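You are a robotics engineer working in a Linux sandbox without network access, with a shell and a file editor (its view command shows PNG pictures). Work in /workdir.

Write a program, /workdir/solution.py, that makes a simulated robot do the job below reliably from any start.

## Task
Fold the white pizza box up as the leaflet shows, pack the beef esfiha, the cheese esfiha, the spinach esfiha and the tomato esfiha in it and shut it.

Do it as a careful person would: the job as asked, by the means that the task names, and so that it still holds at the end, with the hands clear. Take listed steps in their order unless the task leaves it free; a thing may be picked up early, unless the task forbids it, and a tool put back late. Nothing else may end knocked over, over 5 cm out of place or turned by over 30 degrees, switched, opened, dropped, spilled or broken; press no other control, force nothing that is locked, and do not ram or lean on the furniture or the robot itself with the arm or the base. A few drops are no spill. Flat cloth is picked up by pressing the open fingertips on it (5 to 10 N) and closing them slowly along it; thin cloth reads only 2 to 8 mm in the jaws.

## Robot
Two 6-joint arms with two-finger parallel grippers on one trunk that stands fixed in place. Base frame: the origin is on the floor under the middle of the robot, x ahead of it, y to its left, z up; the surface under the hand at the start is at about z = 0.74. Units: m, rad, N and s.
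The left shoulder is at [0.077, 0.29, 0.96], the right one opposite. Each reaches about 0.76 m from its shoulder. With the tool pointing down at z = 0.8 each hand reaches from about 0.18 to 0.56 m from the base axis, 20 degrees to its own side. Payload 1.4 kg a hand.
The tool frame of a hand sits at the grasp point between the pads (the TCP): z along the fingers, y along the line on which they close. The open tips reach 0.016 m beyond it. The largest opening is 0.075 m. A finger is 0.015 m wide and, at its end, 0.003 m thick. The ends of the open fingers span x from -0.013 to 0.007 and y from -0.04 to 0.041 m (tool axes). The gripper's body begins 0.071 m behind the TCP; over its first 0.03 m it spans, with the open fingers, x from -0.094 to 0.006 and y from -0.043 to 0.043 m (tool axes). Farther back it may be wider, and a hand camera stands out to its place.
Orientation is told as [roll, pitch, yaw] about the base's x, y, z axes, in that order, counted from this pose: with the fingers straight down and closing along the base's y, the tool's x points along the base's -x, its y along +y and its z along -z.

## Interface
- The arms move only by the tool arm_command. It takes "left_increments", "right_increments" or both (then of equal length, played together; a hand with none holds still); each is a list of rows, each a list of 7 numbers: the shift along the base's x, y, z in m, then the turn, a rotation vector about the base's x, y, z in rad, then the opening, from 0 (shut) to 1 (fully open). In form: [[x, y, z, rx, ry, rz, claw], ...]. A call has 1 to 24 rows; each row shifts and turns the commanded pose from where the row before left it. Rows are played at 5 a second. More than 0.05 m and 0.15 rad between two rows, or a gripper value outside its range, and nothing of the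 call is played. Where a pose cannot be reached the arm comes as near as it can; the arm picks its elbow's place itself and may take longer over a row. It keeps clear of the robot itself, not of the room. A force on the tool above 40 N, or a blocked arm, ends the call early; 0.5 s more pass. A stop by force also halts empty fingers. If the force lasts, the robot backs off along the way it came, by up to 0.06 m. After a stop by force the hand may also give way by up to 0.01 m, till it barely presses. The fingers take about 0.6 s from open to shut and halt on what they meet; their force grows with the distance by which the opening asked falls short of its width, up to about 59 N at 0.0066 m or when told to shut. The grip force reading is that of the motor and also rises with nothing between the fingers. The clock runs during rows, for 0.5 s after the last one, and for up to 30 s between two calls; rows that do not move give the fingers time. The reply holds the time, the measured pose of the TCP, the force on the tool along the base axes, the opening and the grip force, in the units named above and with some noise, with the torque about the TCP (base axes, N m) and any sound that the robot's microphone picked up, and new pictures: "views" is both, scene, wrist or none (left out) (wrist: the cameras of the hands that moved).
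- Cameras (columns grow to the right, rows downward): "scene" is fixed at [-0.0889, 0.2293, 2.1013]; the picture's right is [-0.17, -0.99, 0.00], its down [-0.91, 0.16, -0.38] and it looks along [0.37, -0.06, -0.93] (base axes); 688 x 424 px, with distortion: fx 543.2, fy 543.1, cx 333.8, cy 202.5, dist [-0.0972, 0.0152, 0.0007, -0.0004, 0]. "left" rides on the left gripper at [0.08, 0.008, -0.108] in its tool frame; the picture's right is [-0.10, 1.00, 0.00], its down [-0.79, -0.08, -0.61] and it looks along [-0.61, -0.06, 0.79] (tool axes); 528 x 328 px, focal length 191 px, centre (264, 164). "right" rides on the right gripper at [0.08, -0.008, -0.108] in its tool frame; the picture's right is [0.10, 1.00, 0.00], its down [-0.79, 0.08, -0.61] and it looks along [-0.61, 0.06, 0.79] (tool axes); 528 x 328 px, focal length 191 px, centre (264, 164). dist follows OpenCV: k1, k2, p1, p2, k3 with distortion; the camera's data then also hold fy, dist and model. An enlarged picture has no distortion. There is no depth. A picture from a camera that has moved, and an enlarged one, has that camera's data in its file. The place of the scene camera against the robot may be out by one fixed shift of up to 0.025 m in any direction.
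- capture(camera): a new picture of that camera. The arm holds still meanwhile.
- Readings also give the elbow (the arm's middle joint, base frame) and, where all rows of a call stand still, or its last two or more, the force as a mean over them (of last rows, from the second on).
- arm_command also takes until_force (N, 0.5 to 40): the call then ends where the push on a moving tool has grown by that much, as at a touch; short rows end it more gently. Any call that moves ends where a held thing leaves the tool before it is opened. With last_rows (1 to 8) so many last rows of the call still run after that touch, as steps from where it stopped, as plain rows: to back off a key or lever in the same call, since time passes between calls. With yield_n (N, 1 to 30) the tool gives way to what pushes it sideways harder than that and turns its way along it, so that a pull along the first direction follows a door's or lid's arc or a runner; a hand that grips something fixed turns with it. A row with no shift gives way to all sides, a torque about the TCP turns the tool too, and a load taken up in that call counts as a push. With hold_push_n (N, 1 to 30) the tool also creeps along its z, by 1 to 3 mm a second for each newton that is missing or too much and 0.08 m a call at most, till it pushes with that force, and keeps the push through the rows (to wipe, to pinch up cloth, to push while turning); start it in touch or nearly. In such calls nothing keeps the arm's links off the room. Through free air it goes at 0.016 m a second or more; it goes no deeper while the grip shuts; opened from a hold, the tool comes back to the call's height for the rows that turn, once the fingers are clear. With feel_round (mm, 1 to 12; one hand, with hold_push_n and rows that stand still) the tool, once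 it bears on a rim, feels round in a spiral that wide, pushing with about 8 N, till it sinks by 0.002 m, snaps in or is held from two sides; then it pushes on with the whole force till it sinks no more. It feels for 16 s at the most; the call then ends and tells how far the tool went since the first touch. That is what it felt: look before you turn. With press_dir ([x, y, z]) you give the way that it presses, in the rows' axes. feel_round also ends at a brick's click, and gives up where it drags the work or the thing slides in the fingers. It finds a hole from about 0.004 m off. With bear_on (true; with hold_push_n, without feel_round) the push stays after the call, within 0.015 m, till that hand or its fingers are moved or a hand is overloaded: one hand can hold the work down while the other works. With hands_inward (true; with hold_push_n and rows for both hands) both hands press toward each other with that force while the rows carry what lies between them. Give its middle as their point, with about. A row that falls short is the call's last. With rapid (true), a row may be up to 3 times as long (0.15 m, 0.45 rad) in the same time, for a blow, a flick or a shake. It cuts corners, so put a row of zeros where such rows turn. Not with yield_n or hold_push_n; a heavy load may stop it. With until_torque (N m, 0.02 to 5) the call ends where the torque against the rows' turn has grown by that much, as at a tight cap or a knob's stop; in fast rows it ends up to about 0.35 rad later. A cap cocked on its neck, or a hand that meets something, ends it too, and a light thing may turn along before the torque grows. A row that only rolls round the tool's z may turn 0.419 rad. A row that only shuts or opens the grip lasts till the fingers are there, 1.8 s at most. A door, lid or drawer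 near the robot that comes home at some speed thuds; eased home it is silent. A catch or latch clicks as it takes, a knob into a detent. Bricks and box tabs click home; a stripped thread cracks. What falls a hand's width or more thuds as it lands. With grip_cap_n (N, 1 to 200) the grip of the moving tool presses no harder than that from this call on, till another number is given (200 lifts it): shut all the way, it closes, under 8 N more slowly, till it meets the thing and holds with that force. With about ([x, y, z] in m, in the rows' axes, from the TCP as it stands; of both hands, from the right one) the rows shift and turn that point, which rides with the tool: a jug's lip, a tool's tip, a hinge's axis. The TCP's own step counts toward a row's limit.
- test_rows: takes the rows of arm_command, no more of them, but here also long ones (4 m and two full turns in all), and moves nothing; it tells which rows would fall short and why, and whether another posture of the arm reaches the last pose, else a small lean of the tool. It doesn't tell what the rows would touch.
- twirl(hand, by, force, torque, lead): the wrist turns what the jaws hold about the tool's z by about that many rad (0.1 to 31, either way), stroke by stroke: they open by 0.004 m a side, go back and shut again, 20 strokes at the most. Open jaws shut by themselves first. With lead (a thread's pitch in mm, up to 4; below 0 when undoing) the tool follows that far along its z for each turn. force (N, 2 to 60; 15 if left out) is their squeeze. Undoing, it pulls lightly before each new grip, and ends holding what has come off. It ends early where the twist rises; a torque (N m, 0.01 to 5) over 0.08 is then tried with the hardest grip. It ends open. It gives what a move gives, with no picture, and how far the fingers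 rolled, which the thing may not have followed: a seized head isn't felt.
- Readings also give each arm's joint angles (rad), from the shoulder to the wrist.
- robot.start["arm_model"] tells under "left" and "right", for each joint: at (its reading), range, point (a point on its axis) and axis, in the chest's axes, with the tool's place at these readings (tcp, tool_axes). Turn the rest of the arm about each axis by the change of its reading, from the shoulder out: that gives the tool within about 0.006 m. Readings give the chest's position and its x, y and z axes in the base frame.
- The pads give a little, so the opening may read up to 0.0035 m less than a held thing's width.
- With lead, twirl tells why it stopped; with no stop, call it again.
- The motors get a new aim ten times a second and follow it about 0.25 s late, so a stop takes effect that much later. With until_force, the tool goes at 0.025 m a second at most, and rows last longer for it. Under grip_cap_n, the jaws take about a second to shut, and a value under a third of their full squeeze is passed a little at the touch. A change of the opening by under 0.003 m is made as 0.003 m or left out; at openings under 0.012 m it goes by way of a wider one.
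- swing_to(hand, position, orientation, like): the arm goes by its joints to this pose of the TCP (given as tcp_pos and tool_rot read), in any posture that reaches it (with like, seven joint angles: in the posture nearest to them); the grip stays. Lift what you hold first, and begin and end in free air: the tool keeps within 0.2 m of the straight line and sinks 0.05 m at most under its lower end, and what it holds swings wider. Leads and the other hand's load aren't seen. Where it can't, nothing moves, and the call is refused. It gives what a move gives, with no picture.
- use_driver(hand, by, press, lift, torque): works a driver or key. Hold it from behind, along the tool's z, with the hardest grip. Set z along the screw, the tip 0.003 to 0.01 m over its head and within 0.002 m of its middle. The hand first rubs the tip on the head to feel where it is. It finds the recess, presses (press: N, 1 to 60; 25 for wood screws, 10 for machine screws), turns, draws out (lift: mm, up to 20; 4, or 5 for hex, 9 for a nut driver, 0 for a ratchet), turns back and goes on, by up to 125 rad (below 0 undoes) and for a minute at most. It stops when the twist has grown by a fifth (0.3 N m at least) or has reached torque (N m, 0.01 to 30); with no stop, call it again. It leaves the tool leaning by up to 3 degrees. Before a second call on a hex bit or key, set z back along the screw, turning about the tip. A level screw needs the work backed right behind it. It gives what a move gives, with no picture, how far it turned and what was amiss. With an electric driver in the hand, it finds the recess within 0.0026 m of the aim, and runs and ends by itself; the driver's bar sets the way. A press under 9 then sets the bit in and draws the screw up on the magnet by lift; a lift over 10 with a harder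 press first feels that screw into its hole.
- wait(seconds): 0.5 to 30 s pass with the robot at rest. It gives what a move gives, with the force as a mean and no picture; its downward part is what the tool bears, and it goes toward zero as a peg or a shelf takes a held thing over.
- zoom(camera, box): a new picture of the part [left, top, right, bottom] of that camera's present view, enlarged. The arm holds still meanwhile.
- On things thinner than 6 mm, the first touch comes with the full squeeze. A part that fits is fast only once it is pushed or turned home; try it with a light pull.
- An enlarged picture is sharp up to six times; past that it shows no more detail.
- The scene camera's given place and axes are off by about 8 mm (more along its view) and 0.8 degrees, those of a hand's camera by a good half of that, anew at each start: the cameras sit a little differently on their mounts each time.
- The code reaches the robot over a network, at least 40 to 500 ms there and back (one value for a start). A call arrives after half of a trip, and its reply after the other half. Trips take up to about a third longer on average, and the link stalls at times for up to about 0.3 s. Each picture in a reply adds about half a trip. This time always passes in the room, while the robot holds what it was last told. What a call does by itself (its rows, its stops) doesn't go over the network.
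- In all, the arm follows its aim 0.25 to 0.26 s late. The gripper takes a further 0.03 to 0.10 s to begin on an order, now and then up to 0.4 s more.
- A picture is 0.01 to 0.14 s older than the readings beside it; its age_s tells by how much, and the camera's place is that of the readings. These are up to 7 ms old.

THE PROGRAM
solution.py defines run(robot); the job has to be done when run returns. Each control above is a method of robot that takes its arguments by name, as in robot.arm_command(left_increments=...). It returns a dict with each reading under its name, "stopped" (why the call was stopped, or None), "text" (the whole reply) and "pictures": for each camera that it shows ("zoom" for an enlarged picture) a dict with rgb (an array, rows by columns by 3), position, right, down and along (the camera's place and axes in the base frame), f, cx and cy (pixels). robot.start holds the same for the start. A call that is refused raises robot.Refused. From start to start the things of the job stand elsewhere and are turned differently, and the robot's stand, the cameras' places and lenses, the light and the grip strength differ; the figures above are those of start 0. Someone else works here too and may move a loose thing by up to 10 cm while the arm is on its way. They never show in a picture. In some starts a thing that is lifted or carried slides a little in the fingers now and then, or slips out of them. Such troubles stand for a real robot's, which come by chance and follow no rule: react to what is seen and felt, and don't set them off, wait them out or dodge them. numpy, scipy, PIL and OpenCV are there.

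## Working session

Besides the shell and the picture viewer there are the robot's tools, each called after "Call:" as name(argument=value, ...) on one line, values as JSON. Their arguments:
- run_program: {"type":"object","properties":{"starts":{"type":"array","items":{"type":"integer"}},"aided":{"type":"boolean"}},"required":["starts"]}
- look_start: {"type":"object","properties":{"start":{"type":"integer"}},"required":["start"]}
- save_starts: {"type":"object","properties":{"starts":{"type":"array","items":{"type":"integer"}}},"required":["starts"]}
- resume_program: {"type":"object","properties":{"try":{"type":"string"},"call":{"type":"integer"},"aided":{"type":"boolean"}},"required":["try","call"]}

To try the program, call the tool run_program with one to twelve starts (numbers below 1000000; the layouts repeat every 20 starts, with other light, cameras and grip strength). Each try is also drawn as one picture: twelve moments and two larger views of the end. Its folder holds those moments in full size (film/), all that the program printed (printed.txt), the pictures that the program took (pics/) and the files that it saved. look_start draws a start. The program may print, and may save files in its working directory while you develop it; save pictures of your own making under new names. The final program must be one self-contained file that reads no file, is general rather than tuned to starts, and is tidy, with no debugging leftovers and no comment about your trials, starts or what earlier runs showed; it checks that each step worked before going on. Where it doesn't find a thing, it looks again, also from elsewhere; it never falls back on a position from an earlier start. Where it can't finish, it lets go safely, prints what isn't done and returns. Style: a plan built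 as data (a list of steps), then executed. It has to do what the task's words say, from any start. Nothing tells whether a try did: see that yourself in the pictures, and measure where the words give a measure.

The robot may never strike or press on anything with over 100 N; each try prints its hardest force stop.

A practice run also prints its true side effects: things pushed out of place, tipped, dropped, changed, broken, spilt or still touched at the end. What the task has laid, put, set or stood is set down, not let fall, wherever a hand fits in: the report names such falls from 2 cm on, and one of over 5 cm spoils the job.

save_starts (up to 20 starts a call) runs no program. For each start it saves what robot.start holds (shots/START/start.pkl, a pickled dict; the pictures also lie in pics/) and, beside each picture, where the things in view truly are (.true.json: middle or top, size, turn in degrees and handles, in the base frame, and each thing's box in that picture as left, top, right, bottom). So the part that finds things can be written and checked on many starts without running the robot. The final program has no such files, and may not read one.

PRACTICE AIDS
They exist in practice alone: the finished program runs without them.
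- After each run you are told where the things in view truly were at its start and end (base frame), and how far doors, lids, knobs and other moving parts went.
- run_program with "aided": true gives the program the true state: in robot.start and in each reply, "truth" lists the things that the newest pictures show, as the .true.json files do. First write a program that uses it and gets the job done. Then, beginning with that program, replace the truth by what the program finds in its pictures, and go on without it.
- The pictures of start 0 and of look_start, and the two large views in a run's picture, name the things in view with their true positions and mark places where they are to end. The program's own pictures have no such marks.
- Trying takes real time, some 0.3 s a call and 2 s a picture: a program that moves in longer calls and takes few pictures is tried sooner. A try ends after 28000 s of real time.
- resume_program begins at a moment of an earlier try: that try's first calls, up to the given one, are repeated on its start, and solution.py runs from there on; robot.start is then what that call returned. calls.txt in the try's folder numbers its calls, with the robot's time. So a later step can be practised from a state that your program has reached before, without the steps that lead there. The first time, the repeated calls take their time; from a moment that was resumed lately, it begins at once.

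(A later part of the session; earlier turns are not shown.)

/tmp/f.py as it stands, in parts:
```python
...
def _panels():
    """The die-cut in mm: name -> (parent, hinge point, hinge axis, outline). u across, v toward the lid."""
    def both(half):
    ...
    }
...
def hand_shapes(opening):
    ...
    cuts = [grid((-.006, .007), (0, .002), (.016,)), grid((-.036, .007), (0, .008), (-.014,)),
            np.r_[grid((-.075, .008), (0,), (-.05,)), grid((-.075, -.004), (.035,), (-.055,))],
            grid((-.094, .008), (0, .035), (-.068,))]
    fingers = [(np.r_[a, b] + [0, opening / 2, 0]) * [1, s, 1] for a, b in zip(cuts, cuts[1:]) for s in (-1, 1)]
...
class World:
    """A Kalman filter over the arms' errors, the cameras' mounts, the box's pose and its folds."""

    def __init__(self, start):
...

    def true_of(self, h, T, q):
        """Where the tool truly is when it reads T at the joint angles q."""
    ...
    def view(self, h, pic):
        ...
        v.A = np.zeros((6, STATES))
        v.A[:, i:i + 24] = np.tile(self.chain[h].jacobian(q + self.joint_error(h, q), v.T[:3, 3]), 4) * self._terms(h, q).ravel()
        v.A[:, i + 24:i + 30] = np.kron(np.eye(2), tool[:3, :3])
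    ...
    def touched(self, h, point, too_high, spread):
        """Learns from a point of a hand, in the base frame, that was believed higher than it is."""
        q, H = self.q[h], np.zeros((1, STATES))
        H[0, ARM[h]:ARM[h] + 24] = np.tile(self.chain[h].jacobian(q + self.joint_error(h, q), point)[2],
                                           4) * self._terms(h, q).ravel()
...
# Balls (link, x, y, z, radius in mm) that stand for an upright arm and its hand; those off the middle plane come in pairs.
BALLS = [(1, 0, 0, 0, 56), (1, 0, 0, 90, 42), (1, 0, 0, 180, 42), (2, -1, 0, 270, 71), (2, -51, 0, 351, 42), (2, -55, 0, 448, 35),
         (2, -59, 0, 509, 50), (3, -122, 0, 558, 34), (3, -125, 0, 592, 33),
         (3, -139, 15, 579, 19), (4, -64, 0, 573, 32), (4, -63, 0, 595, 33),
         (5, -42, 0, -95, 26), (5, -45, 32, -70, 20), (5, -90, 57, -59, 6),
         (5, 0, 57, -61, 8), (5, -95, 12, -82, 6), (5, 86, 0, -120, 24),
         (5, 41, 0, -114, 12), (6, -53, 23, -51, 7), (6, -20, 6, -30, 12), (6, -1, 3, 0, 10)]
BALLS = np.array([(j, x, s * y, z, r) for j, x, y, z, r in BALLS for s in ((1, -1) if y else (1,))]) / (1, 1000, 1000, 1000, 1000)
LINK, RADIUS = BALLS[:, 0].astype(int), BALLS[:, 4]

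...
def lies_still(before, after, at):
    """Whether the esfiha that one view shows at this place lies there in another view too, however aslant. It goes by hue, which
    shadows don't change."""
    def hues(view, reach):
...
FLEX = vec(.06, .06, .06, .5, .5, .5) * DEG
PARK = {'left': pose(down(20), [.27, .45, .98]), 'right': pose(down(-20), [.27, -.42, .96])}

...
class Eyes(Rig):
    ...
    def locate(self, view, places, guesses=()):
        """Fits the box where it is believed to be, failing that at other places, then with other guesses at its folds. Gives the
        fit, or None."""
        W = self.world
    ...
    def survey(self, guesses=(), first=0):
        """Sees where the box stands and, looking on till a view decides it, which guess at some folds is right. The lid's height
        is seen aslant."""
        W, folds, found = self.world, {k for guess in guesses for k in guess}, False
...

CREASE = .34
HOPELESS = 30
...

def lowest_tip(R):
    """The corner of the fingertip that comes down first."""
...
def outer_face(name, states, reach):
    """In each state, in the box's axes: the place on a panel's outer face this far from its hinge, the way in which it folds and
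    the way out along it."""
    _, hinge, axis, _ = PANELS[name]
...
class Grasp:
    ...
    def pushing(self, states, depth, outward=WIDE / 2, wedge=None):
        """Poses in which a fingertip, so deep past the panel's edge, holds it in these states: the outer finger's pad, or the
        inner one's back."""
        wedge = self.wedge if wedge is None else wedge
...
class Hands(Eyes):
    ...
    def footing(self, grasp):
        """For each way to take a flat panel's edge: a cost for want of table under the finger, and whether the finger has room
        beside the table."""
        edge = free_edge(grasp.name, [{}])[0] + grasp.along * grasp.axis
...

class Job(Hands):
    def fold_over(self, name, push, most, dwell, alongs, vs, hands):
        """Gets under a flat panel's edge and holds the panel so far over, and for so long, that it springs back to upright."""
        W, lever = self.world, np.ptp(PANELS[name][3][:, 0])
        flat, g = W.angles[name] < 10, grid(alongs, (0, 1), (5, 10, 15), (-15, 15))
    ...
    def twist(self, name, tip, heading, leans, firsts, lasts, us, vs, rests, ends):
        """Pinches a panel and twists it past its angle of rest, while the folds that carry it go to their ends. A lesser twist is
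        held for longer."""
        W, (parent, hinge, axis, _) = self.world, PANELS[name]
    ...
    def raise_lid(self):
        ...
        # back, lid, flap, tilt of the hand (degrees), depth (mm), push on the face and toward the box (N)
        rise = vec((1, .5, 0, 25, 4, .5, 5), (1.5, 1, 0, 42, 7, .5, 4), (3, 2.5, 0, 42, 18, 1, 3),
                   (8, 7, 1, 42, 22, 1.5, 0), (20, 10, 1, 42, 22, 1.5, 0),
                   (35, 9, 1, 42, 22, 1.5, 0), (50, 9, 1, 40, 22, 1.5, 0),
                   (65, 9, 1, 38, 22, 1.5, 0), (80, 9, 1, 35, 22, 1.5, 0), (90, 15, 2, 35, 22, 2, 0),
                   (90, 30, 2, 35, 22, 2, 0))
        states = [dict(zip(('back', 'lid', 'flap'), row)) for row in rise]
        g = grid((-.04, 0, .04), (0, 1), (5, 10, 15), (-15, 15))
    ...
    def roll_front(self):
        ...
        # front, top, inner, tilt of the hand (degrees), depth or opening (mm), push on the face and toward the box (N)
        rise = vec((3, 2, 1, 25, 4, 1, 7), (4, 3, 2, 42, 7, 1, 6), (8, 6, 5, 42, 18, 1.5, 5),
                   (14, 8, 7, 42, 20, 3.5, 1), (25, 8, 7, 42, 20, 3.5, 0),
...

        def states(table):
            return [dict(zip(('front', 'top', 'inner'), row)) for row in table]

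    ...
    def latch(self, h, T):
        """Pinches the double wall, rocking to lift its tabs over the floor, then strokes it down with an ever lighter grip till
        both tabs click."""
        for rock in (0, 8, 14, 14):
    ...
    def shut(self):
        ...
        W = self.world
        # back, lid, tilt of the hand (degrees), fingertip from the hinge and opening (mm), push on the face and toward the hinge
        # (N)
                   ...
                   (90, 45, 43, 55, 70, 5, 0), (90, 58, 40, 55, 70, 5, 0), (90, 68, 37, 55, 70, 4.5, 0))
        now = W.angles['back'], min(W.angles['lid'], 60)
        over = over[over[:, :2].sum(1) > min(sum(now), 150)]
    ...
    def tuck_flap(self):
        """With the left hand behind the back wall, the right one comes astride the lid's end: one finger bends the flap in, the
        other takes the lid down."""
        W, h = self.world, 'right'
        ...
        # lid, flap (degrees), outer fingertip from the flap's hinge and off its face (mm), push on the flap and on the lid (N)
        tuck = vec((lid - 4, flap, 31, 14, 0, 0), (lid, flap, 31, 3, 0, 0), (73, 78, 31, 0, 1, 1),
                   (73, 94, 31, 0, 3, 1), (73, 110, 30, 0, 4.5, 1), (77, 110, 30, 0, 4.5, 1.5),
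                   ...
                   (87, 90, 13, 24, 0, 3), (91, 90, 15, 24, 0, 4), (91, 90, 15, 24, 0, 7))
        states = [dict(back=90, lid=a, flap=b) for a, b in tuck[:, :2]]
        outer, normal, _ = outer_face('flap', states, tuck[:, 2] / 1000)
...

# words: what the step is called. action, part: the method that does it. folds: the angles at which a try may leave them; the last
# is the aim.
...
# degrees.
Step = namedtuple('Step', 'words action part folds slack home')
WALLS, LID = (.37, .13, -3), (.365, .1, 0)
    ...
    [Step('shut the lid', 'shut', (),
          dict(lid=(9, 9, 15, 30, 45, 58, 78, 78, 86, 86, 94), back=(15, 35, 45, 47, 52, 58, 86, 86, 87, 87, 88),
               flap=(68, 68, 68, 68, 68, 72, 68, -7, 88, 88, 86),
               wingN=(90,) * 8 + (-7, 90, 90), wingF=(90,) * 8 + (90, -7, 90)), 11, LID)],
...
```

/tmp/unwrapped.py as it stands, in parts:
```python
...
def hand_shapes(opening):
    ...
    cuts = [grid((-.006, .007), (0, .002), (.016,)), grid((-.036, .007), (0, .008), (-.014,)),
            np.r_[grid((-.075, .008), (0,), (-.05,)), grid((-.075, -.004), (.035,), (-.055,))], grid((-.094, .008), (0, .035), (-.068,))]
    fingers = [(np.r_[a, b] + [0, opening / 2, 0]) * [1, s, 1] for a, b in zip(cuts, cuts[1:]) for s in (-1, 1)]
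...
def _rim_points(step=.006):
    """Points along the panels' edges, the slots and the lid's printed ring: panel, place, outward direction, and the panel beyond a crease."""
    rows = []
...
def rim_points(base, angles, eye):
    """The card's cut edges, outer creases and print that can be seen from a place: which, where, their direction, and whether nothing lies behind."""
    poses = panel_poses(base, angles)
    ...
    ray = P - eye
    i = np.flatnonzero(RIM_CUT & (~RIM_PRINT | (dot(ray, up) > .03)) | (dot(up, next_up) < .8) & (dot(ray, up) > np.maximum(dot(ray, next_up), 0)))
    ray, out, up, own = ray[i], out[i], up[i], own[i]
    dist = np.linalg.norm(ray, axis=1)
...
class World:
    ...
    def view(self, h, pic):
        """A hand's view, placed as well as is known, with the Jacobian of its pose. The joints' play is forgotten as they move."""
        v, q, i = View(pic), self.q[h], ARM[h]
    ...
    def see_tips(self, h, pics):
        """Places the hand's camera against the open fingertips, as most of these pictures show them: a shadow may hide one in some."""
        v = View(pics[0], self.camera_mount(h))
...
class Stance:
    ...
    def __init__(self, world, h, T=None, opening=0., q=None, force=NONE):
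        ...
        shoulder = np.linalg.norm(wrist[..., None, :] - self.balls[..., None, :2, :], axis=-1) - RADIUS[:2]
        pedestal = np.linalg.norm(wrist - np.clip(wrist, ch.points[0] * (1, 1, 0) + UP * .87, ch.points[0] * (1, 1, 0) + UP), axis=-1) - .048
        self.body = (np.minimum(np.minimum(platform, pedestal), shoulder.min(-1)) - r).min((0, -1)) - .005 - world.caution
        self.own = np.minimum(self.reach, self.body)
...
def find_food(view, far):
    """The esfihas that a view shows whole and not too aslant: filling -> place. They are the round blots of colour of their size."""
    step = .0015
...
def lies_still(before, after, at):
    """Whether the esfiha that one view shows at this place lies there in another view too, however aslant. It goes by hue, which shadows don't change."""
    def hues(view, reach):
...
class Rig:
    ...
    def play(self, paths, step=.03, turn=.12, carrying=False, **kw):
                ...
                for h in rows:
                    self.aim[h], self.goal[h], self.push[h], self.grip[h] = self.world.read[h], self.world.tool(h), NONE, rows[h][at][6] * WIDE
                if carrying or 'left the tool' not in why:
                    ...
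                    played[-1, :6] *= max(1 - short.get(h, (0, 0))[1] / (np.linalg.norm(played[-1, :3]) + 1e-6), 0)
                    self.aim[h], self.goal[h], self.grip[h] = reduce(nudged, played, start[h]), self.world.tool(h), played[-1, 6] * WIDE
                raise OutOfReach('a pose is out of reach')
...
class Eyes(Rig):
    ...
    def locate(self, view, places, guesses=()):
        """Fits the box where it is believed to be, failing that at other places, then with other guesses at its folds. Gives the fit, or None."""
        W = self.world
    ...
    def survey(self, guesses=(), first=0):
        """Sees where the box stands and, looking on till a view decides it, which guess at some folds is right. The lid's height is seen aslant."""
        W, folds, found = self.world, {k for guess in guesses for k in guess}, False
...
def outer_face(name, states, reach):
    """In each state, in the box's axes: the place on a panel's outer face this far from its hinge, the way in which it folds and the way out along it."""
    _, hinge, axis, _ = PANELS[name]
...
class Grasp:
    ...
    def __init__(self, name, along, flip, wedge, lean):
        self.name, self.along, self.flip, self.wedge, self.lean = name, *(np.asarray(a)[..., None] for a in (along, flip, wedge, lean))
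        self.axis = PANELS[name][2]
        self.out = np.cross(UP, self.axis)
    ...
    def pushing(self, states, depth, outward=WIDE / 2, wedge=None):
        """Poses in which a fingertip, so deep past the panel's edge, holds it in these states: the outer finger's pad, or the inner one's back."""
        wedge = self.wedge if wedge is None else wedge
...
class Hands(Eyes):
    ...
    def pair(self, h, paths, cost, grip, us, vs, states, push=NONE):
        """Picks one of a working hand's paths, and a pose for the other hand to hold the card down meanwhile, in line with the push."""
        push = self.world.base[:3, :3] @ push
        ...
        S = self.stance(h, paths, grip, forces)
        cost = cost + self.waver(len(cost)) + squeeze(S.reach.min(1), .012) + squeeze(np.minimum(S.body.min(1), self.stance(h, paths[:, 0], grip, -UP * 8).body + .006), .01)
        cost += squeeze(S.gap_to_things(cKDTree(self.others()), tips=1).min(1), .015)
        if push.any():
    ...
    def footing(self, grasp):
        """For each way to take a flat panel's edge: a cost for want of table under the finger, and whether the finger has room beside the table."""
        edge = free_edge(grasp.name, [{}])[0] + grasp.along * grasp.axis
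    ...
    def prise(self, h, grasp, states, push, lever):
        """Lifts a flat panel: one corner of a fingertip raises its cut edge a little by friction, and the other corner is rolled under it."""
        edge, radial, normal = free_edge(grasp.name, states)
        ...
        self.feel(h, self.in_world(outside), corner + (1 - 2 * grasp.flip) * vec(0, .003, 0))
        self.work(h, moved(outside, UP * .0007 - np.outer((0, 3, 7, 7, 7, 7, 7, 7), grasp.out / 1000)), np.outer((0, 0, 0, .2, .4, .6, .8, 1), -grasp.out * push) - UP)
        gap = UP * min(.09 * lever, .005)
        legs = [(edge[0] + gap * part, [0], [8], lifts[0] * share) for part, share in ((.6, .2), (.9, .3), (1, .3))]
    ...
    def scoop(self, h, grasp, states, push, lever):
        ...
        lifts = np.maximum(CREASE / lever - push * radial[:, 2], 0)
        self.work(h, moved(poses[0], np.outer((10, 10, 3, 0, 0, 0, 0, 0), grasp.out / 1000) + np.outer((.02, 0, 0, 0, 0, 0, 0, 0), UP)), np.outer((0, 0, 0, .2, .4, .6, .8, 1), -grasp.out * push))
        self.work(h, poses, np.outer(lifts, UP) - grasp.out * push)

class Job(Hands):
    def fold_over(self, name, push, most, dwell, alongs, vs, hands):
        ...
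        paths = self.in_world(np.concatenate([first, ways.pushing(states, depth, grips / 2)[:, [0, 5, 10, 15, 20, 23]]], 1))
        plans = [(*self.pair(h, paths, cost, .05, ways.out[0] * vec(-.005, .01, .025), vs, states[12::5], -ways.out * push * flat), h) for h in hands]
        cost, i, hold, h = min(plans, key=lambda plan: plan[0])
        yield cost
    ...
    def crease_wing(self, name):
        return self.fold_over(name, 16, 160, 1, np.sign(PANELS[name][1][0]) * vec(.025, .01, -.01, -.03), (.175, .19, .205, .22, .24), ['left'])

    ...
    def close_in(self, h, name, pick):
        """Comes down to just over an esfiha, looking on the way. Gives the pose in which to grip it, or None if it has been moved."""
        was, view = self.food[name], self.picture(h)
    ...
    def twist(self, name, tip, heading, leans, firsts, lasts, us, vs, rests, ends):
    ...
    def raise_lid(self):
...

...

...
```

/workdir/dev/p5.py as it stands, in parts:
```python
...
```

```bash
cd /workdir/dev; mkdir -p old2; cp *.py old2/; python3 - <<'EOF'
from ed import *
sub('model.py','''            np.r_[grid((-.075, .008), (0,), (-.05,)), grid((-.075, -.004), (.035,), (-.055,))], grid((-.094, .008), (0, .035), (-.068,))]''','''            np.r_[grid((-.075, .008), (0,), (-.05,)), grid((-.075, -.004), (.035,), (-.055,))],
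            grid((-.094, .008), (0, .035), (-.068,))]''')
sub('model.py','''    """The die-cut in mm: name -> (parent, hinge point, hinge axis, outline). u across, v toward the lid."""''','''    """The die-cut in mm, u across and v toward the lid: name -> (parent, hinge point, hinge axis, outline).
    fear and bear are the front and back ears; N and F are the sides near to and far from the robot."""''')
sub('vis.py','''"""Points along the panels' edges, the slots and the lid's printed ring: panel, place, outward direction, and the panel beyond a crease."""''','''"""Points along the panels' edges, the slots and the lid's printed ring.
    For each: its panel, place and outward direction, and the panel beyond it if it lies on a crease."""''')
sub('vis.py','''"""The card's cut edges, outer creases and print that can be seen from a place: which, where, their direction, and whether nothing lies behind."""''','''"""The card's cut edges, outer creases and print that can be seen from a place.
    Gives which they are, where they lie, their direction, and whether nothing of the card lies behind them."""''')
sub('vis.py','''    i = np.flatnonzero(RIM_CUT & (~RIM_PRINT | (dot(ray, up) > .03)) | (dot(up, next_up) < .8) & (dot(ray, up) > np.maximum(dot(ray, next_up), 0)))
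''','''    ridge = (dot(up, next_up) < .8) & (dot(ray, up) > np.maximum(dot(ray, next_up), 0))
    i = np.flatnonzero(RIM_CUT & (~RIM_PRINT | (dot(ray, up) > .03)) | ridge)
''')
sub('world.py','''"""A hand's view, placed as well as is known, with the Jacobian of its pose. The joints' play is forgotten as they move."""''','''"""A hand's view, placed as well as is known, with the Jacobian of its pose. A joint's play is forgotten as it moves."""''')
sub('world.py','''        v.A[:, i:i + 24] = np.tile(self.chain[h].jacobian(q + self.joint_error(h, q), v.T[:3, 3]), 4) * self._terms(h, q).ravel()''','''        v.A[:, i:i + 24] = self._jacobian(h, v.T[:3, 3])''')
sub('world.py','''        q, H = self.q[h], np.zeros((1, STATES))
        H[0, ARM[h]:ARM[h] + 24] = np.tile(self.chain[h].jacobian(q + self.joint_error(h, q), point)[2], 4) * self._terms(h, q).ravel()''','''        H = np.zeros((1, STATES))
        H[0, ARM[h]:ARM[h] + 24] = self._jacobian(h, point)[2]''')
sub('world.py','''    def true_of(self, h, T, q):''','''    def _jacobian(self, h, point):
        """How a point of a hand shifts, and how the hand turns, with the arm's part of the state."""
        q = self.q[h]
        return np.tile(self.chain[h].jacobian(q + self.joint_error(h, q), point), 4) * self._terms(h, q).ravel()

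    def true_of(self, h, T, q):''')
sub('world.py','''"""Places the hand's camera against the open fingertips, as most of these pictures show them: a shadow may hide one in some."""''','''"""Places a hand's camera against the open fingertips, as most of these pictures show them: shadows may mislead."""''')
sub('world.py','''    """A Kalman filter over the arms' errors, the cameras' mounts, the box's pose and its folds."""''','''    """A Kalman filter over the arms' errors, the cameras' mounts, the box's pose and its folds.
    For each arm the state holds four terms for each joint (offset, slope, sag, play) and the camera's shift and turn."""''')
between('space.py','BALLS = [(1, 0','BALLS = np.array','''BALLS = [(1, 0, 0, 0, 56), (1, 0, 0, 90, 42), (1, 0, 0, 180, 42),
         (2, -1, 0, 270, 71), (2, -51, 0, 351, 42), (2, -55, 0, 448, 35), (2, -59, 0, 509, 50),
         (3, -122, 0, 558, 34), (3, -125, 0, 592, 33), (3, -139, 15, 579, 19),
         (4, -64, 0, 573, 32), (4, -63, 0, 595, 33),
         (5, -42, 0, -95, 26), (5, -45, 32, -70, 20), (5, -90, 57, -59, 6), (5, 0, 57, -61, 8), (5, -95, 12, -82, 6),
         (5, 86, 0, -120, 24), (5, 41, 0, -114, 12),
         (6, -53, 23, -51, 7), (6, -20, 6, -30, 12), (6, -1, 3, 0, 10)]
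''')
sub('space.py','''        pedestal = np.linalg.norm(wrist - np.clip(wrist, ch.points[0] * (1, 1, 0) + UP * .87, ch.points[0] * (1, 1, 0) + UP), axis=-1) - .048
''','''        foot = ch.points[0] * (1, 1, 0)
        pedestal = np.linalg.norm(wrist - np.clip(wrist, foot + UP * .87, foot + UP), axis=-1) - .048
''')
sub('find.py','''"""The esfihas that a view shows whole and not too aslant: filling -> place. They are the round blots of colour of their size."""''','''"""The esfihas that a view shows whole and not too aslant, as round blots of colour of their size: filling -> place."""''')
sub('find.py','''"""Whether the esfiha that one view shows at this place lies there in another view too, however aslant. It goes by hue, which shadows don't change."""''','''"""Whether the esfiha that one view shows at this place lies there in another view too, however aslant.
    It goes by hue, which shadows don't change."""''')
sub('rig.py','''            short = {h: (i + int(k), float(m)) for h, k, m in re.findall(r'(left|right) hand out of reach.*?row (\\d+).*?short by ([\\d.]+) m', reply['text'])}''','''            short = {h: (i + int(k), float(m)) for h, k, m in FELL_SHORT.findall(reply['text'])}''')
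sub('rig.py','''PARK = {''','''FELL_SHORT = re.compile(r'(left|right) hand out of reach.*?row (\\d+).*?short by ([\\d.]+) m')
PARK = {''')
sub('rig.py','''                    self.aim[h], self.goal[h], self.push[h], self.grip[h] = self.world.read[h], self.world.tool(h), NONE, rows[h][at][6] * WIDE''','''                    self.aim[h], self.goal[h] = self.world.read[h], self.world.tool(h)
                    self.push[h], self.grip[h] = NONE, rows[h][at][6] * WIDE''')
sub('rig.py','''                    self.aim[h], self.goal[h], self.grip[h] = reduce(nudged, played, start[h]), self.world.tool(h), played[-1, 6] * WIDE''','''                    self.aim[h], self.goal[h] = reduce(nudged, played, start[h]), self.world.tool(h)
                    self.grip[h] = played[-1, 6] * WIDE''')
sub('eyes.py','''"""Fits the box where it is believed to be, failing that at other places, then with other guesses at its folds. Gives the fit, or None."""''','''"""Fits the box where it is believed to be, failing that at other places, then with other guesses at its folds.
        Gives the fit, or None."""''')
sub('eyes.py','''"""Sees where the box stands and, looking on till a view decides it, which guess at some folds is right. The lid's height is seen aslant."""''','''"""Sees where the box stands and, looking on till a view decides it, which guess at some folds is right.
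        The lid's height is seen aslant."""''')
J='job.py'
sub(J,'''"""In each state, in the box's axes: the place on a panel's outer face this far from its hinge, the way in which it folds and the way out along it."""''','''"""In each state, in the box's axes: the place on a panel's outer face this far from its hinge,
    the way in which it folds and the way out along it."""''')
sub(J,'''        self.name, self.along, self.flip, self.wedge, self.lean = name, *(np.asarray(a)[..., None] for a in (along, flip, wedge, lean))
        self.axis = PANELS[name][2]''','''        self.along, self.flip, self.wedge, self.lean = (np.asarray(a)[..., None] for a in (along, flip, wedge, lean))
        self.name, self.axis = name, PANELS[name][2]''')
sub(J,'''"""Poses in which a fingertip, so deep past the panel's edge, holds it in these states: the outer finger's pad, or the inner one's back."""''','''"""Poses in which a fingertip, so deep past the panel's edge, holds it in these states:
        the outer finger's pad, or the inner one's back."""''')
sub(J,'''"""Picks one of a working hand's paths, and a pose for the other hand to hold the card down meanwhile, in line with the push."""''','''"""Picks one of a working hand's paths, and a pose in which the other hand holds the card down, in line with the push."""''')
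sub(J,'''        cost = cost + self.waver(len(cost)) + squeeze(S.reach.min(1), .012) + squeeze(np.minimum(S.body.min(1), self.stance(h, paths[:, 0], grip, -UP * 8).body + .006), .01)
''','''        body = np.minimum(S.body.min(1), self.stance(h, paths[:, 0], grip, -UP * 8).body + .006)
        cost = cost + self.waver(len(cost)) + squeeze(S.reach.min(1), .012) + squeeze(body, .01)
''')
sub(J,'''"""For each way to take a flat panel's edge: a cost for want of table under the finger, and whether the finger has room beside the table."""''','''"""For each way to take a flat panel's edge: a cost for want of table under the finger,
        and whether the finger has room beside the table."""''')
sub(J,'''"""Lifts a flat panel: one corner of a fingertip raises its cut edge a little by friction, and the other corner is rolled under it."""''','''"""Lifts a flat panel: one corner of a fingertip raises its cut edge by friction, and the other is rolled under it."""''')
sub(J,'''        self.work(h, moved(outside, UP * .0007 - np.outer((0, 3, 7, 7, 7, 7, 7, 7), grasp.out / 1000)), np.outer((0, 0, 0, .2, .4, .6, .8, 1), -grasp.out * push) - UP)
''','''        way_in = UP * .0007 - np.outer((0, 3, 7, 7, 7, 7, 7, 7), grasp.out / 1000)
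        self.work(h, moved(outside, way_in), np.outer(LEANING_IN, -grasp.out * push) - UP)
''')
sub(J,'''        self.work(h, moved(poses[0], np.outer((10, 10, 3, 0, 0, 0, 0, 0), grasp.out / 1000) + np.outer((.02, 0, 0, 0, 0, 0, 0, 0), UP)), np.outer((0, 0, 0, .2, .4, .6, .8, 1), -grasp.out * push))
''','''        way_in = np.outer((10, 10, 3, 0, 0, 0, 0, 0), grasp.out / 1000) + np.outer((.02, 0, 0, 0, 0, 0, 0, 0), UP)
        self.work(h, moved(poses[0], way_in), np.outer(LEANING_IN, -grasp.out * push))
''')
between(J,'CREASE = .34','def lowest_tip','''CREASE = .34  # The moment at which a crease gives, in N m.
HOPELESS = 30  # The cost of a step that cannot be done.
BRACE = vec(.55, .55, 0)  # The share of the working hand's push that the holding hand leans against.
LEANING_IN = (0, 0, 0, .2, .4, .6, .8, 1)
FLAT = pose(p=UP * CARD / 2)
AHEAD = vec(0, -1, 0)
SPOTS = np.c_[grid((.042, -.042), (.044, -.04)), [CARD] * 4]  # Where the esfihas go.
HEEL = vec(-.026, 0, -.02)  # From a fingertip to where the finger's slanting edge leaves the card that it pinches.
INSIDE = (-.055, -.025, 0, .025, .055)


''')
sub(J,'''        plans = [(*self.pair(h, paths, cost, .05, ways.out[0] * vec(-.005, .01, .025), vs, states[12::5], -ways.out * push * flat), h) for h in hands]
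''','''        us = ways.out[0] * vec(-.005, .01, .025)
        plans = [(*self.pair(h, paths, cost, .05, us, vs, states[12::5], -ways.out * push * flat), h) for h in hands]
''')
sub(J,'''        return self.fold_over(name, 16, 160, 1, np.sign(PANELS[name][1][0]) * vec(.025, .01, -.01, -.03), (.175, .19, .205, .22, .24), ['left'])''','''        alongs = np.sign(PANELS[name][1][0]) * vec(.025, .01, -.01, -.03)
        return self.fold_over(name, 16, 160, 1, alongs, (.175, .19, .205, .22, .24), ['left'])''')
sub(J,'''"""Comes down to just over an esfiha, looking on the way. Gives the pose in which to grip it, or None if it has been moved."""''','''"""Comes down to just over an esfiha, looking on the way. Gives the pose to grip it in, or None if it has been moved."""''')
sub(J,'''"""Pinches a panel and twists it past its angle of rest, while the folds that carry it go to their ends. A lesser twist is held for longer."""''','''"""Pinches a panel and twists it past its angle of rest, while the folds that carry it go to their ends.
        A lesser twist is held for longer."""''')
sub(J,'''            carrier = np.array([panel_poses(FLAT, {**start, **{k: start[k] + (a - start[k]) * t for k, a in ends.items()}})[parent] for t in shares])
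''','''            states = [{**start, **{k: start[k] + (a - start[k]) * t for k, a in ends.items()}} for t in shares]
            carrier = np.array([panel_poses(FLAT, state)[parent] for state in states])
''')
sub(J,'''        cost += squeeze(self.stance('left', self.in_world(poses(g, shares, {})), .003).gap_to_things(self.cloud(leave=[name] + [parent] * (parent != 'lid')), .045).min(1), .003)
''','''        cloud = self.cloud(leave=[name] + [parent] * (parent != 'lid'))
        cost += squeeze(self.stance('left', self.in_world(poses(g, shares, {})), .003).gap_to_things(cloud, .045).min(1), .003)
''')
between(J,'''        rise = vec((1, .5, 0, 25''','''        states = [dict(zip(('back', 'lid', 'flap')''','''        rise = vec((1, .5, 0, 25, 4, .5, 5), (1.5, 1, 0, 42, 7, .5, 4), (3, 2.5, 0, 42, 18, 1, 3), (8, 7, 1, 42, 22, 1.5, 0),
                   (20, 10, 1, 42, 22, 1.5, 0), (35, 9, 1, 42, 22, 1.5, 0), (50, 9, 1, 40, 22, 1.5, 0), (65, 9, 1, 38, 22, 1.5, 0),
                   (80, 9, 1, 35, 22, 1.5, 0), (90, 15, 2, 35, 22, 2, 0), (90, 30, 2, 35, 22, 2, 0))
'''.replace('(65, 9, 1, 38, 22, 1.5, 0),\n                   ','\n                   (65, 9, 1, 38, 22, 1.5, 0), ').replace(', \n',',\n'))
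sub(J,'''"""Raises the front wall and rolls its end over the ears with one finger, then pinches the double wall till its tabs take."""''','''"""Raises the front wall, rolls its end over the ears with one finger, and pinches the double wall till its tabs take."""''')
between(J,'''        rise = vec((3, 2, 1, 25''','''
        def states(table)''','''        rise = vec((3, 2, 1, 25, 4, 1, 7), (4, 3, 2, 42, 7, 1, 6), (8, 6, 5, 42, 18, 1.5, 5), (14, 8, 7, 42, 20, 3.5, 1),
                   (25, 8, 7, 42, 20, 3.5, 0), (40, 7, 6, 40, 20, 3, 0), (55, 5, 5, 35, 20, 3, 0), (70, 5, 5, 28, 20, 3, 0),
                   (90, 6, 6, 20, 18, 4, 0))
        roll = vec((40, 0, 0, 30, 52, 0, 0), (65, 3, 3, 30, 52, 2, 0), (90, 6, 6, 28, 52, 4, 0), (91, 20, 10, 26, 52, 7, 0),
                   (91, 40, 8, 24, 54, 6, 0), (91, 60, 8, 22, 56, 6, 0), (91, 80, 8, 20, 56, 6, 0), (90, 90, 15, 16, 52, 7, 0),
                   (90, 90, 30, 10, 44, 7, 0), (90, 90, 45, 4, 36, 6, 0), (90, 90, 60, 0, 27, 4, 0), (90, 90, 75, 0, 18, 2, 0),
                   (90, 90, 90, 0, 10, 0, 0))
''')
sub(J,'''            return Grasp('inner', 0 * flip, flip, 0 * flip, lean).pushing(states(roll), depth, -roll[:, 4] / 2000 - .002 * (roll[:, 3] > 12), roll[:, 3])''','''            outward = -roll[:, 4] / 2000 - .002 * (roll[:, 3] > 12)
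            return Grasp('inner', 0 * flip, flip, 0 * flip, lean).pushing(states(roll), depth, outward, roll[:, 3])''')
sub(J,'''"""Pinches the double wall, rocking to lift its tabs over the floor, then strokes it down with an ever lighter grip till both tabs click."""''','''"""Pinches the double wall, rocking to lift its tabs over the floor,
        then strokes it down with an ever lighter grip till both tabs click."""''')
between(J,'''        # back, lid, tilt of the hand (degrees), fingertip''','''        now = W.angles['back']''','''        # back, lid, tilt of the hand (degrees), tip from the hinge and opening (mm), push on the face and toward the hinge (N)
        over = vec((45, 10, 55, 165, 20, .6, 0), (56, 12, 55, 160, 20, .9, .3), (62, 13, 55, 125, 40, 1.2, .6),
                   (68, 14, 55, 90, 70, 1.8, .9), (74, 15, 55, 65, 70, 2.5, 1.2), (84, 17, 52, 55, 70, 3.2, 1),
                   (90, 22, 50, 55, 70, 4, 0), (90, 32, 47, 55, 70, 5, 0), (90, 45, 43, 55, 70, 5, 0),
                   (90, 58, 40, 55, 70, 5, 0), (90, 68, 37, 55, 70, 4.5, 0))
''')
sub(J,'''        yield cost + self.pointing('right', 'front', vec((0, -.13, .11), (0, -.07, .11), (0, -.08, .04)), vec(40, 12, 14), .06, 0)[0]
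''','''        tucking = vec((0, -.13, .11), (0, -.07, .11), (0, -.08, .04))
        yield cost + self.pointing('right', 'front', tucking, vec(40, 12, 14), .06, 0)[0]
''')
sub(J,'''"""With the left hand behind the back wall, the right one comes astride the lid's end: one finger bends the flap in, the other takes the lid down."""''','''"""With the left hand behind the back wall, the right one comes astride the lid's end:
        one finger bends the flap in while the other takes the lid down."""''')
sub(J,'''        self.work(h, moved(self.pointing(h, 'front', vec((0, -.13, .1)), vec(40), .06, 0)[1][0], vec((0, -.01, -.03), (0, 0, .015))), grips=.06)
''','''        ready = self.pointing(h, 'front', vec((0, -.13, .1)), vec(40), .06, 0)[1][0]
        self.work(h, moved(ready, vec((0, -.01, -.03), (0, 0, .015))), grips=.06)
''')
between(J,'''        tuck = vec((lid - 4''','''        states = [dict(back=90''','''        tuck = vec((lid - 4, flap, 31, 14, 0, 0), (lid, flap, 31, 3, 0, 0), (73, 78, 31, 0, 1, 1), (73, 94, 31, 0, 3, 1),
                   (73, 110, 30, 0, 4.5, 1), (77, 110, 30, 0, 4.5, 1.5), (80.5, 107, 26, 0, 4, 1.5), (81, 96, 16, 0, 2, 1.5),
                   (81.5, 90, 8, 22, 0, 1.5), (87, 90, 13, 24, 0, 3), (91, 90, 15, 24, 0, 4), (91, 90, 15, 24, 0, 7))
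''')
sub(J,'''class Job(Hands):
''','''class Job(Hands):
    """The actions. Each is a generator: it first yields how hard it is with the box where it is, and is then carried out."""

''')
between('steps.py','# words: what','Step = namedtuple','''# words: what the step is called. action, part: the method that does it, and what on.
# folds: the angles at which a try may leave them; the last is the aim. slack: how far short of its aim the first fold may stay.
# home: where the box best stands for the step (x, y, yaw).
''')
sub('steps.py','''          dict(lid=(9, 9, 15, 30, 45, 58, 78, 78, 86, 86, 94), back=(15, 35, 45, 47, 52, 58, 86, 86, 87, 87, 88), flap=(68, 68, 68, 68, 68, 72, 68, -7, 88, 88, 86),
               wingN=''','''          dict(lid=(9, 9, 15, 30, 45, 58, 78, 78, 86, 86, 94), back=(15, 35, 45, 47, 52, 58, 86, 86, 87, 87, 88),
               flap=(68, 68, 68, 68, 68, 72, 68, -7, 88, 88, 86), wingN=''')
sub('main.py','''        print(f'Stopped: {trouble}. Not done:', '; '.join(step.words for stage in stages for step in stage if not worker.done(step)))''','''        left = [step.words for stage in stages for step in stage if not worker.done(step)]
        print(f'Stopped: {trouble}. Not done:', '; '.join(left))''')
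EOF
python3 final.py /tmp/f.py; diff /tmp/unwrapped.py /tmp/f.py | grep -c '^>'; sed -n '/^# ---- The plan/,/^class Worker/p' /tmp/f.py; cat dryall.sh; sed -n 1,200p dry.py | head -60
```

```text
used once ['run']
1940 lines; {120: 75, 130: 0, 140: 0, 150: 0, 160: 0}
77
# ---- The plan ----

# words: what the step is called. action, part: the method that does it, and what on.
# folds: the angles at which a try may leave them; the last is the aim. slack: how far short of its aim the first fold may stay.
# home: where the box best stands for the step (x, y, yaw).
Step = namedtuple('Step', 'words action part folds slack home')
WALLS, LID = (.37, .13, -3), (.365, .1, 0)
UPRIGHT = 0, 22, 45, 68, 110, 89
# Stages follow each other; the steps of one stage may go in any order.
PLAN = [
    [Step(f'raise the {words} side wall', 'raise_side', (name,), {name: UPRIGHT}, 6, WALLS)
     for words, name in (('far', 'sideF'), ('near', 'sideN'))],
    [Step(f'fold in the {words} ear', 'fold_ear', (name,), {name: UPRIGHT}, 5, WALLS)
     for words, name in (('far front', 'fearF'), ('far back', 'bearF'), ('near front', 'fearN'), ('near back', 'bearN'))],
    [Step('roll the front wall over the ears', 'roll_front', (),
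          dict(inner=(0, 0, 1, 4, 28, 57, 70, 60, 98), top=(0, 0, 1, 20, 48, 52, 25, 60, 81),
               front=(0, 20, 43, 50, 52, 52, 52, 75, 90)), 14, WALLS)],
    [Step(f'fold in the {words} wing', 'crease_wing', (name,), {name: UPRIGHT}, 11, LID)
     for words, name in (('far', 'wingF'), ('near', 'wingN'))],
    [Step('raise the back wall and the lid', 'raise_lid', (), dict(back=(0, 12, 25, 35), lid=(0, 0, 2, 9)), 12, LID)],
    [Step('fold in the flap', 'crease_flap', (),
          dict(flap=(0, 0, 22, 45, 68, 68, 68, 68), back=(8, 22, 30, 26, 4, 14, 36, 26)), 12, LID)],
    [Step(f'pack the {name} esfiha', 'pack', (name,), {}, 0, LID) for name in FILLINGS],
    [Step('shut the lid', 'shut', (),
          dict(lid=(9, 9, 15, 30, 45, 58, 78, 78, 86, 86, 94), back=(15, 35, 45, 47, 52, 58, 86, 86, 87, 87, 88),
               flap=(68, 68, 68, 68, 68, 72, 68, -7, 88, 88, 86), wingN=(90,) * 8 + (-7, 90, 90), wingF=(90,) * 8 + (90, -7, 90)),
          11, LID)],
    [Step('press the lid down', 'press_lid', (), dict(lid=(86, 94), back=(87, 88)), 3.5, LID)],
]
EASY, MOST_TRIES = 1.7, 8


class Worker(Job):
#!/bin/bash
cd /workdir/dev; export OMP_NUM_THREADS=1 OPENBLAS_NUM_THREADS=1
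echo "$@" | tr ' ' '\n' | xargs -P2 -I{} sh -c 'timeout 400 python3 t47.py {} > /tmp/dry{}.txt 2>&1'
for s in "$@"; do echo -n "$s: "; python3 - $s <<'P'
import sys,re
t=open(f'/tmp/dry{sys.argv[1]}.txt').read(); out=[]
for b in t.split('== ')[1:]:
    L=b.split('\n'); name=re.sub(r'fold in the |raise the |pack the | esfiha| wall| over the ears| and the lid| the','',' '.join(L[0].split()[:-1]))
    plans=[l for l in L if ' plan ' in l]; slid=len(plans)>1 and 'pack' not in L[0]
    c=re.search(r"plan \((?:'\w+', \[([^\]]*)\]|([\d.]+))",plans[-1]) if plans else None
    c=min(float(x) for x in (c[1] or c[2]).split(',')) if c else None
    if slid or (c or 0)>1.7 or 'While' in b: out.append(name+(' >' if slid else ' ')+('%.1f'%c if c is not None else '')+(' !'+re.search(r'While.*: (.*)',b)[1] if 'While' in b else ''))
print('; '.join(out),'END' if '== end' in t else t[-200:])
P
done
from devrig import *
class Fake:
    def __init__(s,n): s.start=pickle.load(open(f'/workdir/shots/{n}/start.pkl','rb'))
class Dry(DevRig):
    def keep_to(self,*a): pass
    def latch(self,*a): pass
    loud=True; packing=False
    def carry(s,*a):
        s.packing=True; DevRig.carry(s,*a); s.packing=False
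    """No robot: the arms do just what they are told."""
    def call(s,name,**kw):
        s.n+=1
        for h in HANDS: s.world.q[h]=s.world.chain[h].solve(s.aim[h])[0]; s.world.read[h]=s.aim[h].copy()
        s.reply={}; s.last={**s.last,'right_opening':.054 if s.packing else .0022,'left_opening':.0022}; return {'stopped':None,'text':'','pictures':{'zoom':None}}
    def feel(s,*a): pass
    def prise(s,*a): pass
    def see(s,*a): pass
    def picture(s,h): pass
    def locate(s,*a): return namedtuple('F','lead')(99)
    def close_in(s,h,name,pick): return pick
    def food_in(s,v): return s.food
    def mark(s,name): s.p('==',name,'%.0fs'%(time.time()-s.t0))
    def save(s): pass
```

```bash
cd /workdir/dev; export OMP_NUM_THREADS=1; (python3 t47.py 4 > /tmp/n.txt 2>&1 &  cd old2; python3 t47.py 4 > /tmp/o.txt 2>&1; wait); diff <(sed 's/ [0-9]*s$//' /tmp/n.txt) <(sed 's/ [0-9]*s$//' /tmp/o.txt) | head; tail -3 /tmp/n.txt | cut -c1-150; python3 final.py; python3 -m py_compile ../solution.py
```

```text
2,57c2,12
< == raise the far side wall 0.7
< 31 plan ('left', [0.74, 30.0], array([ 25.,   1.,  10., -15.]), array([  6.6, -55.3])) 
< 44 box [304. 214. -24.]  sideF=89(+0) fearF=-16(+0) bearF=-16(+0)
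< == raise the near side wall 5.3
< 44 plan (0.3, 'left', 'sideF', array([ 0.,  0., 20.])) 
< 52 box [370. 185.  -0.]  
< 52 plan ('left', [1.07, 1.8], array([25.,  0.,  5., 15.]), array([ 10.5, -27.9])) 
< 64 box [370. 185.  -0.]  sideN=89(+0) fearN=-16(+0) bearN=-16(+0)
< == fold in the far back ear 1.2
== shut the lid 0.4 107s
318 box [360.  95.  -0.]  back=88(+0) lid=94(+0) flap=86(+0)
== end 110s
used once ['run']
1940 lines; {120: 75, 130: 0, 140: 0, 150: 0, 160: 0}
```

```bash
cd /workdir/dev; head -12 /tmp/o.txt | cut -c1-150; cat t47.py
```

```text
######### 4
Traceback (most recent call last):
  File "/workdir/dev/old2/t47.py", line 13, in <module>
    print('#########',s); A=setup(s); A.mute+=('pinched','gripped','shift','scoop')
                            ~~~~~^^^
  File "/workdir/dev/old2/t47.py", line 6, in setup
    A=Dry(Fake(s)); T=things(truth(s)); A.world.base=true_box(truth(s)); A.near,A.far=E[s],E[s]+.39
                             ~~~~~^^^
  File "/workdir/dev/old2/t42.py", line 6, in truth
    for x in json.load(open(f'../shots/{s}/pics/000_{c}.true.json'))['things']: T[x['name']]=x
                       ~~~~^^^^^^^^^^^^^^^^^^^^^^^^^^^^^^^^^^^^^^^^
FileNotFoundError: [Errno 2] No such file or directory: '../shots/4/pics/000_scene.true.json'
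from dry import *
from t42 import truth
import sys
E=[.205,.155,.155,.305,.155,.255,.305,.205,.255,.255,.355,.305,.305,.155,.255,.255,.305,.155,.205,.255]
def setup(s):
    A=Dry(Fake(s)); T=things(truth(s)); A.world.base=true_box(truth(s)); A.near,A.far=E[s],E[s]+.39
    A.food={k:vec(*T[k+' esfiha']['centre'][:2],FOOD_FLOOR) for k in FILLINGS if k+' esfiha' in T}
    if 'esfiha tray' in T: t=T['esfiha tray']; A.tray=box_pose(*t['centre'][:2],(t['yaw']+90)*DEG)
    A.world.see_tips=lambda *a: True
    return A
if __name__=='__main__':
  for s in map(int,sys.argv[1:]):
    print('#########',s); A=setup(s); A.mute+=('pinched','gripped','shift','scoop')
    try: A.learn_arm('left'); A.learn_arm('right')
    except Trouble as e: print('calib',e)
    A.go_on(0)
```

```bash
cd /workdir/dev; export OMP_NUM_THREADS=1; python3 old2/t47.py 4 > /tmp/o.txt 2>&1; diff <(sed 's/ [0-9]*s$//' /tmp/n.txt) <(sed 's/ [0-9]*s$//' /tmp/o.txt) | head; wc -l /tmp/o.txt /tmp/n.txt
```

```text
  57 /tmp/o.txt
  57 /tmp/n.txt
 114 total
```

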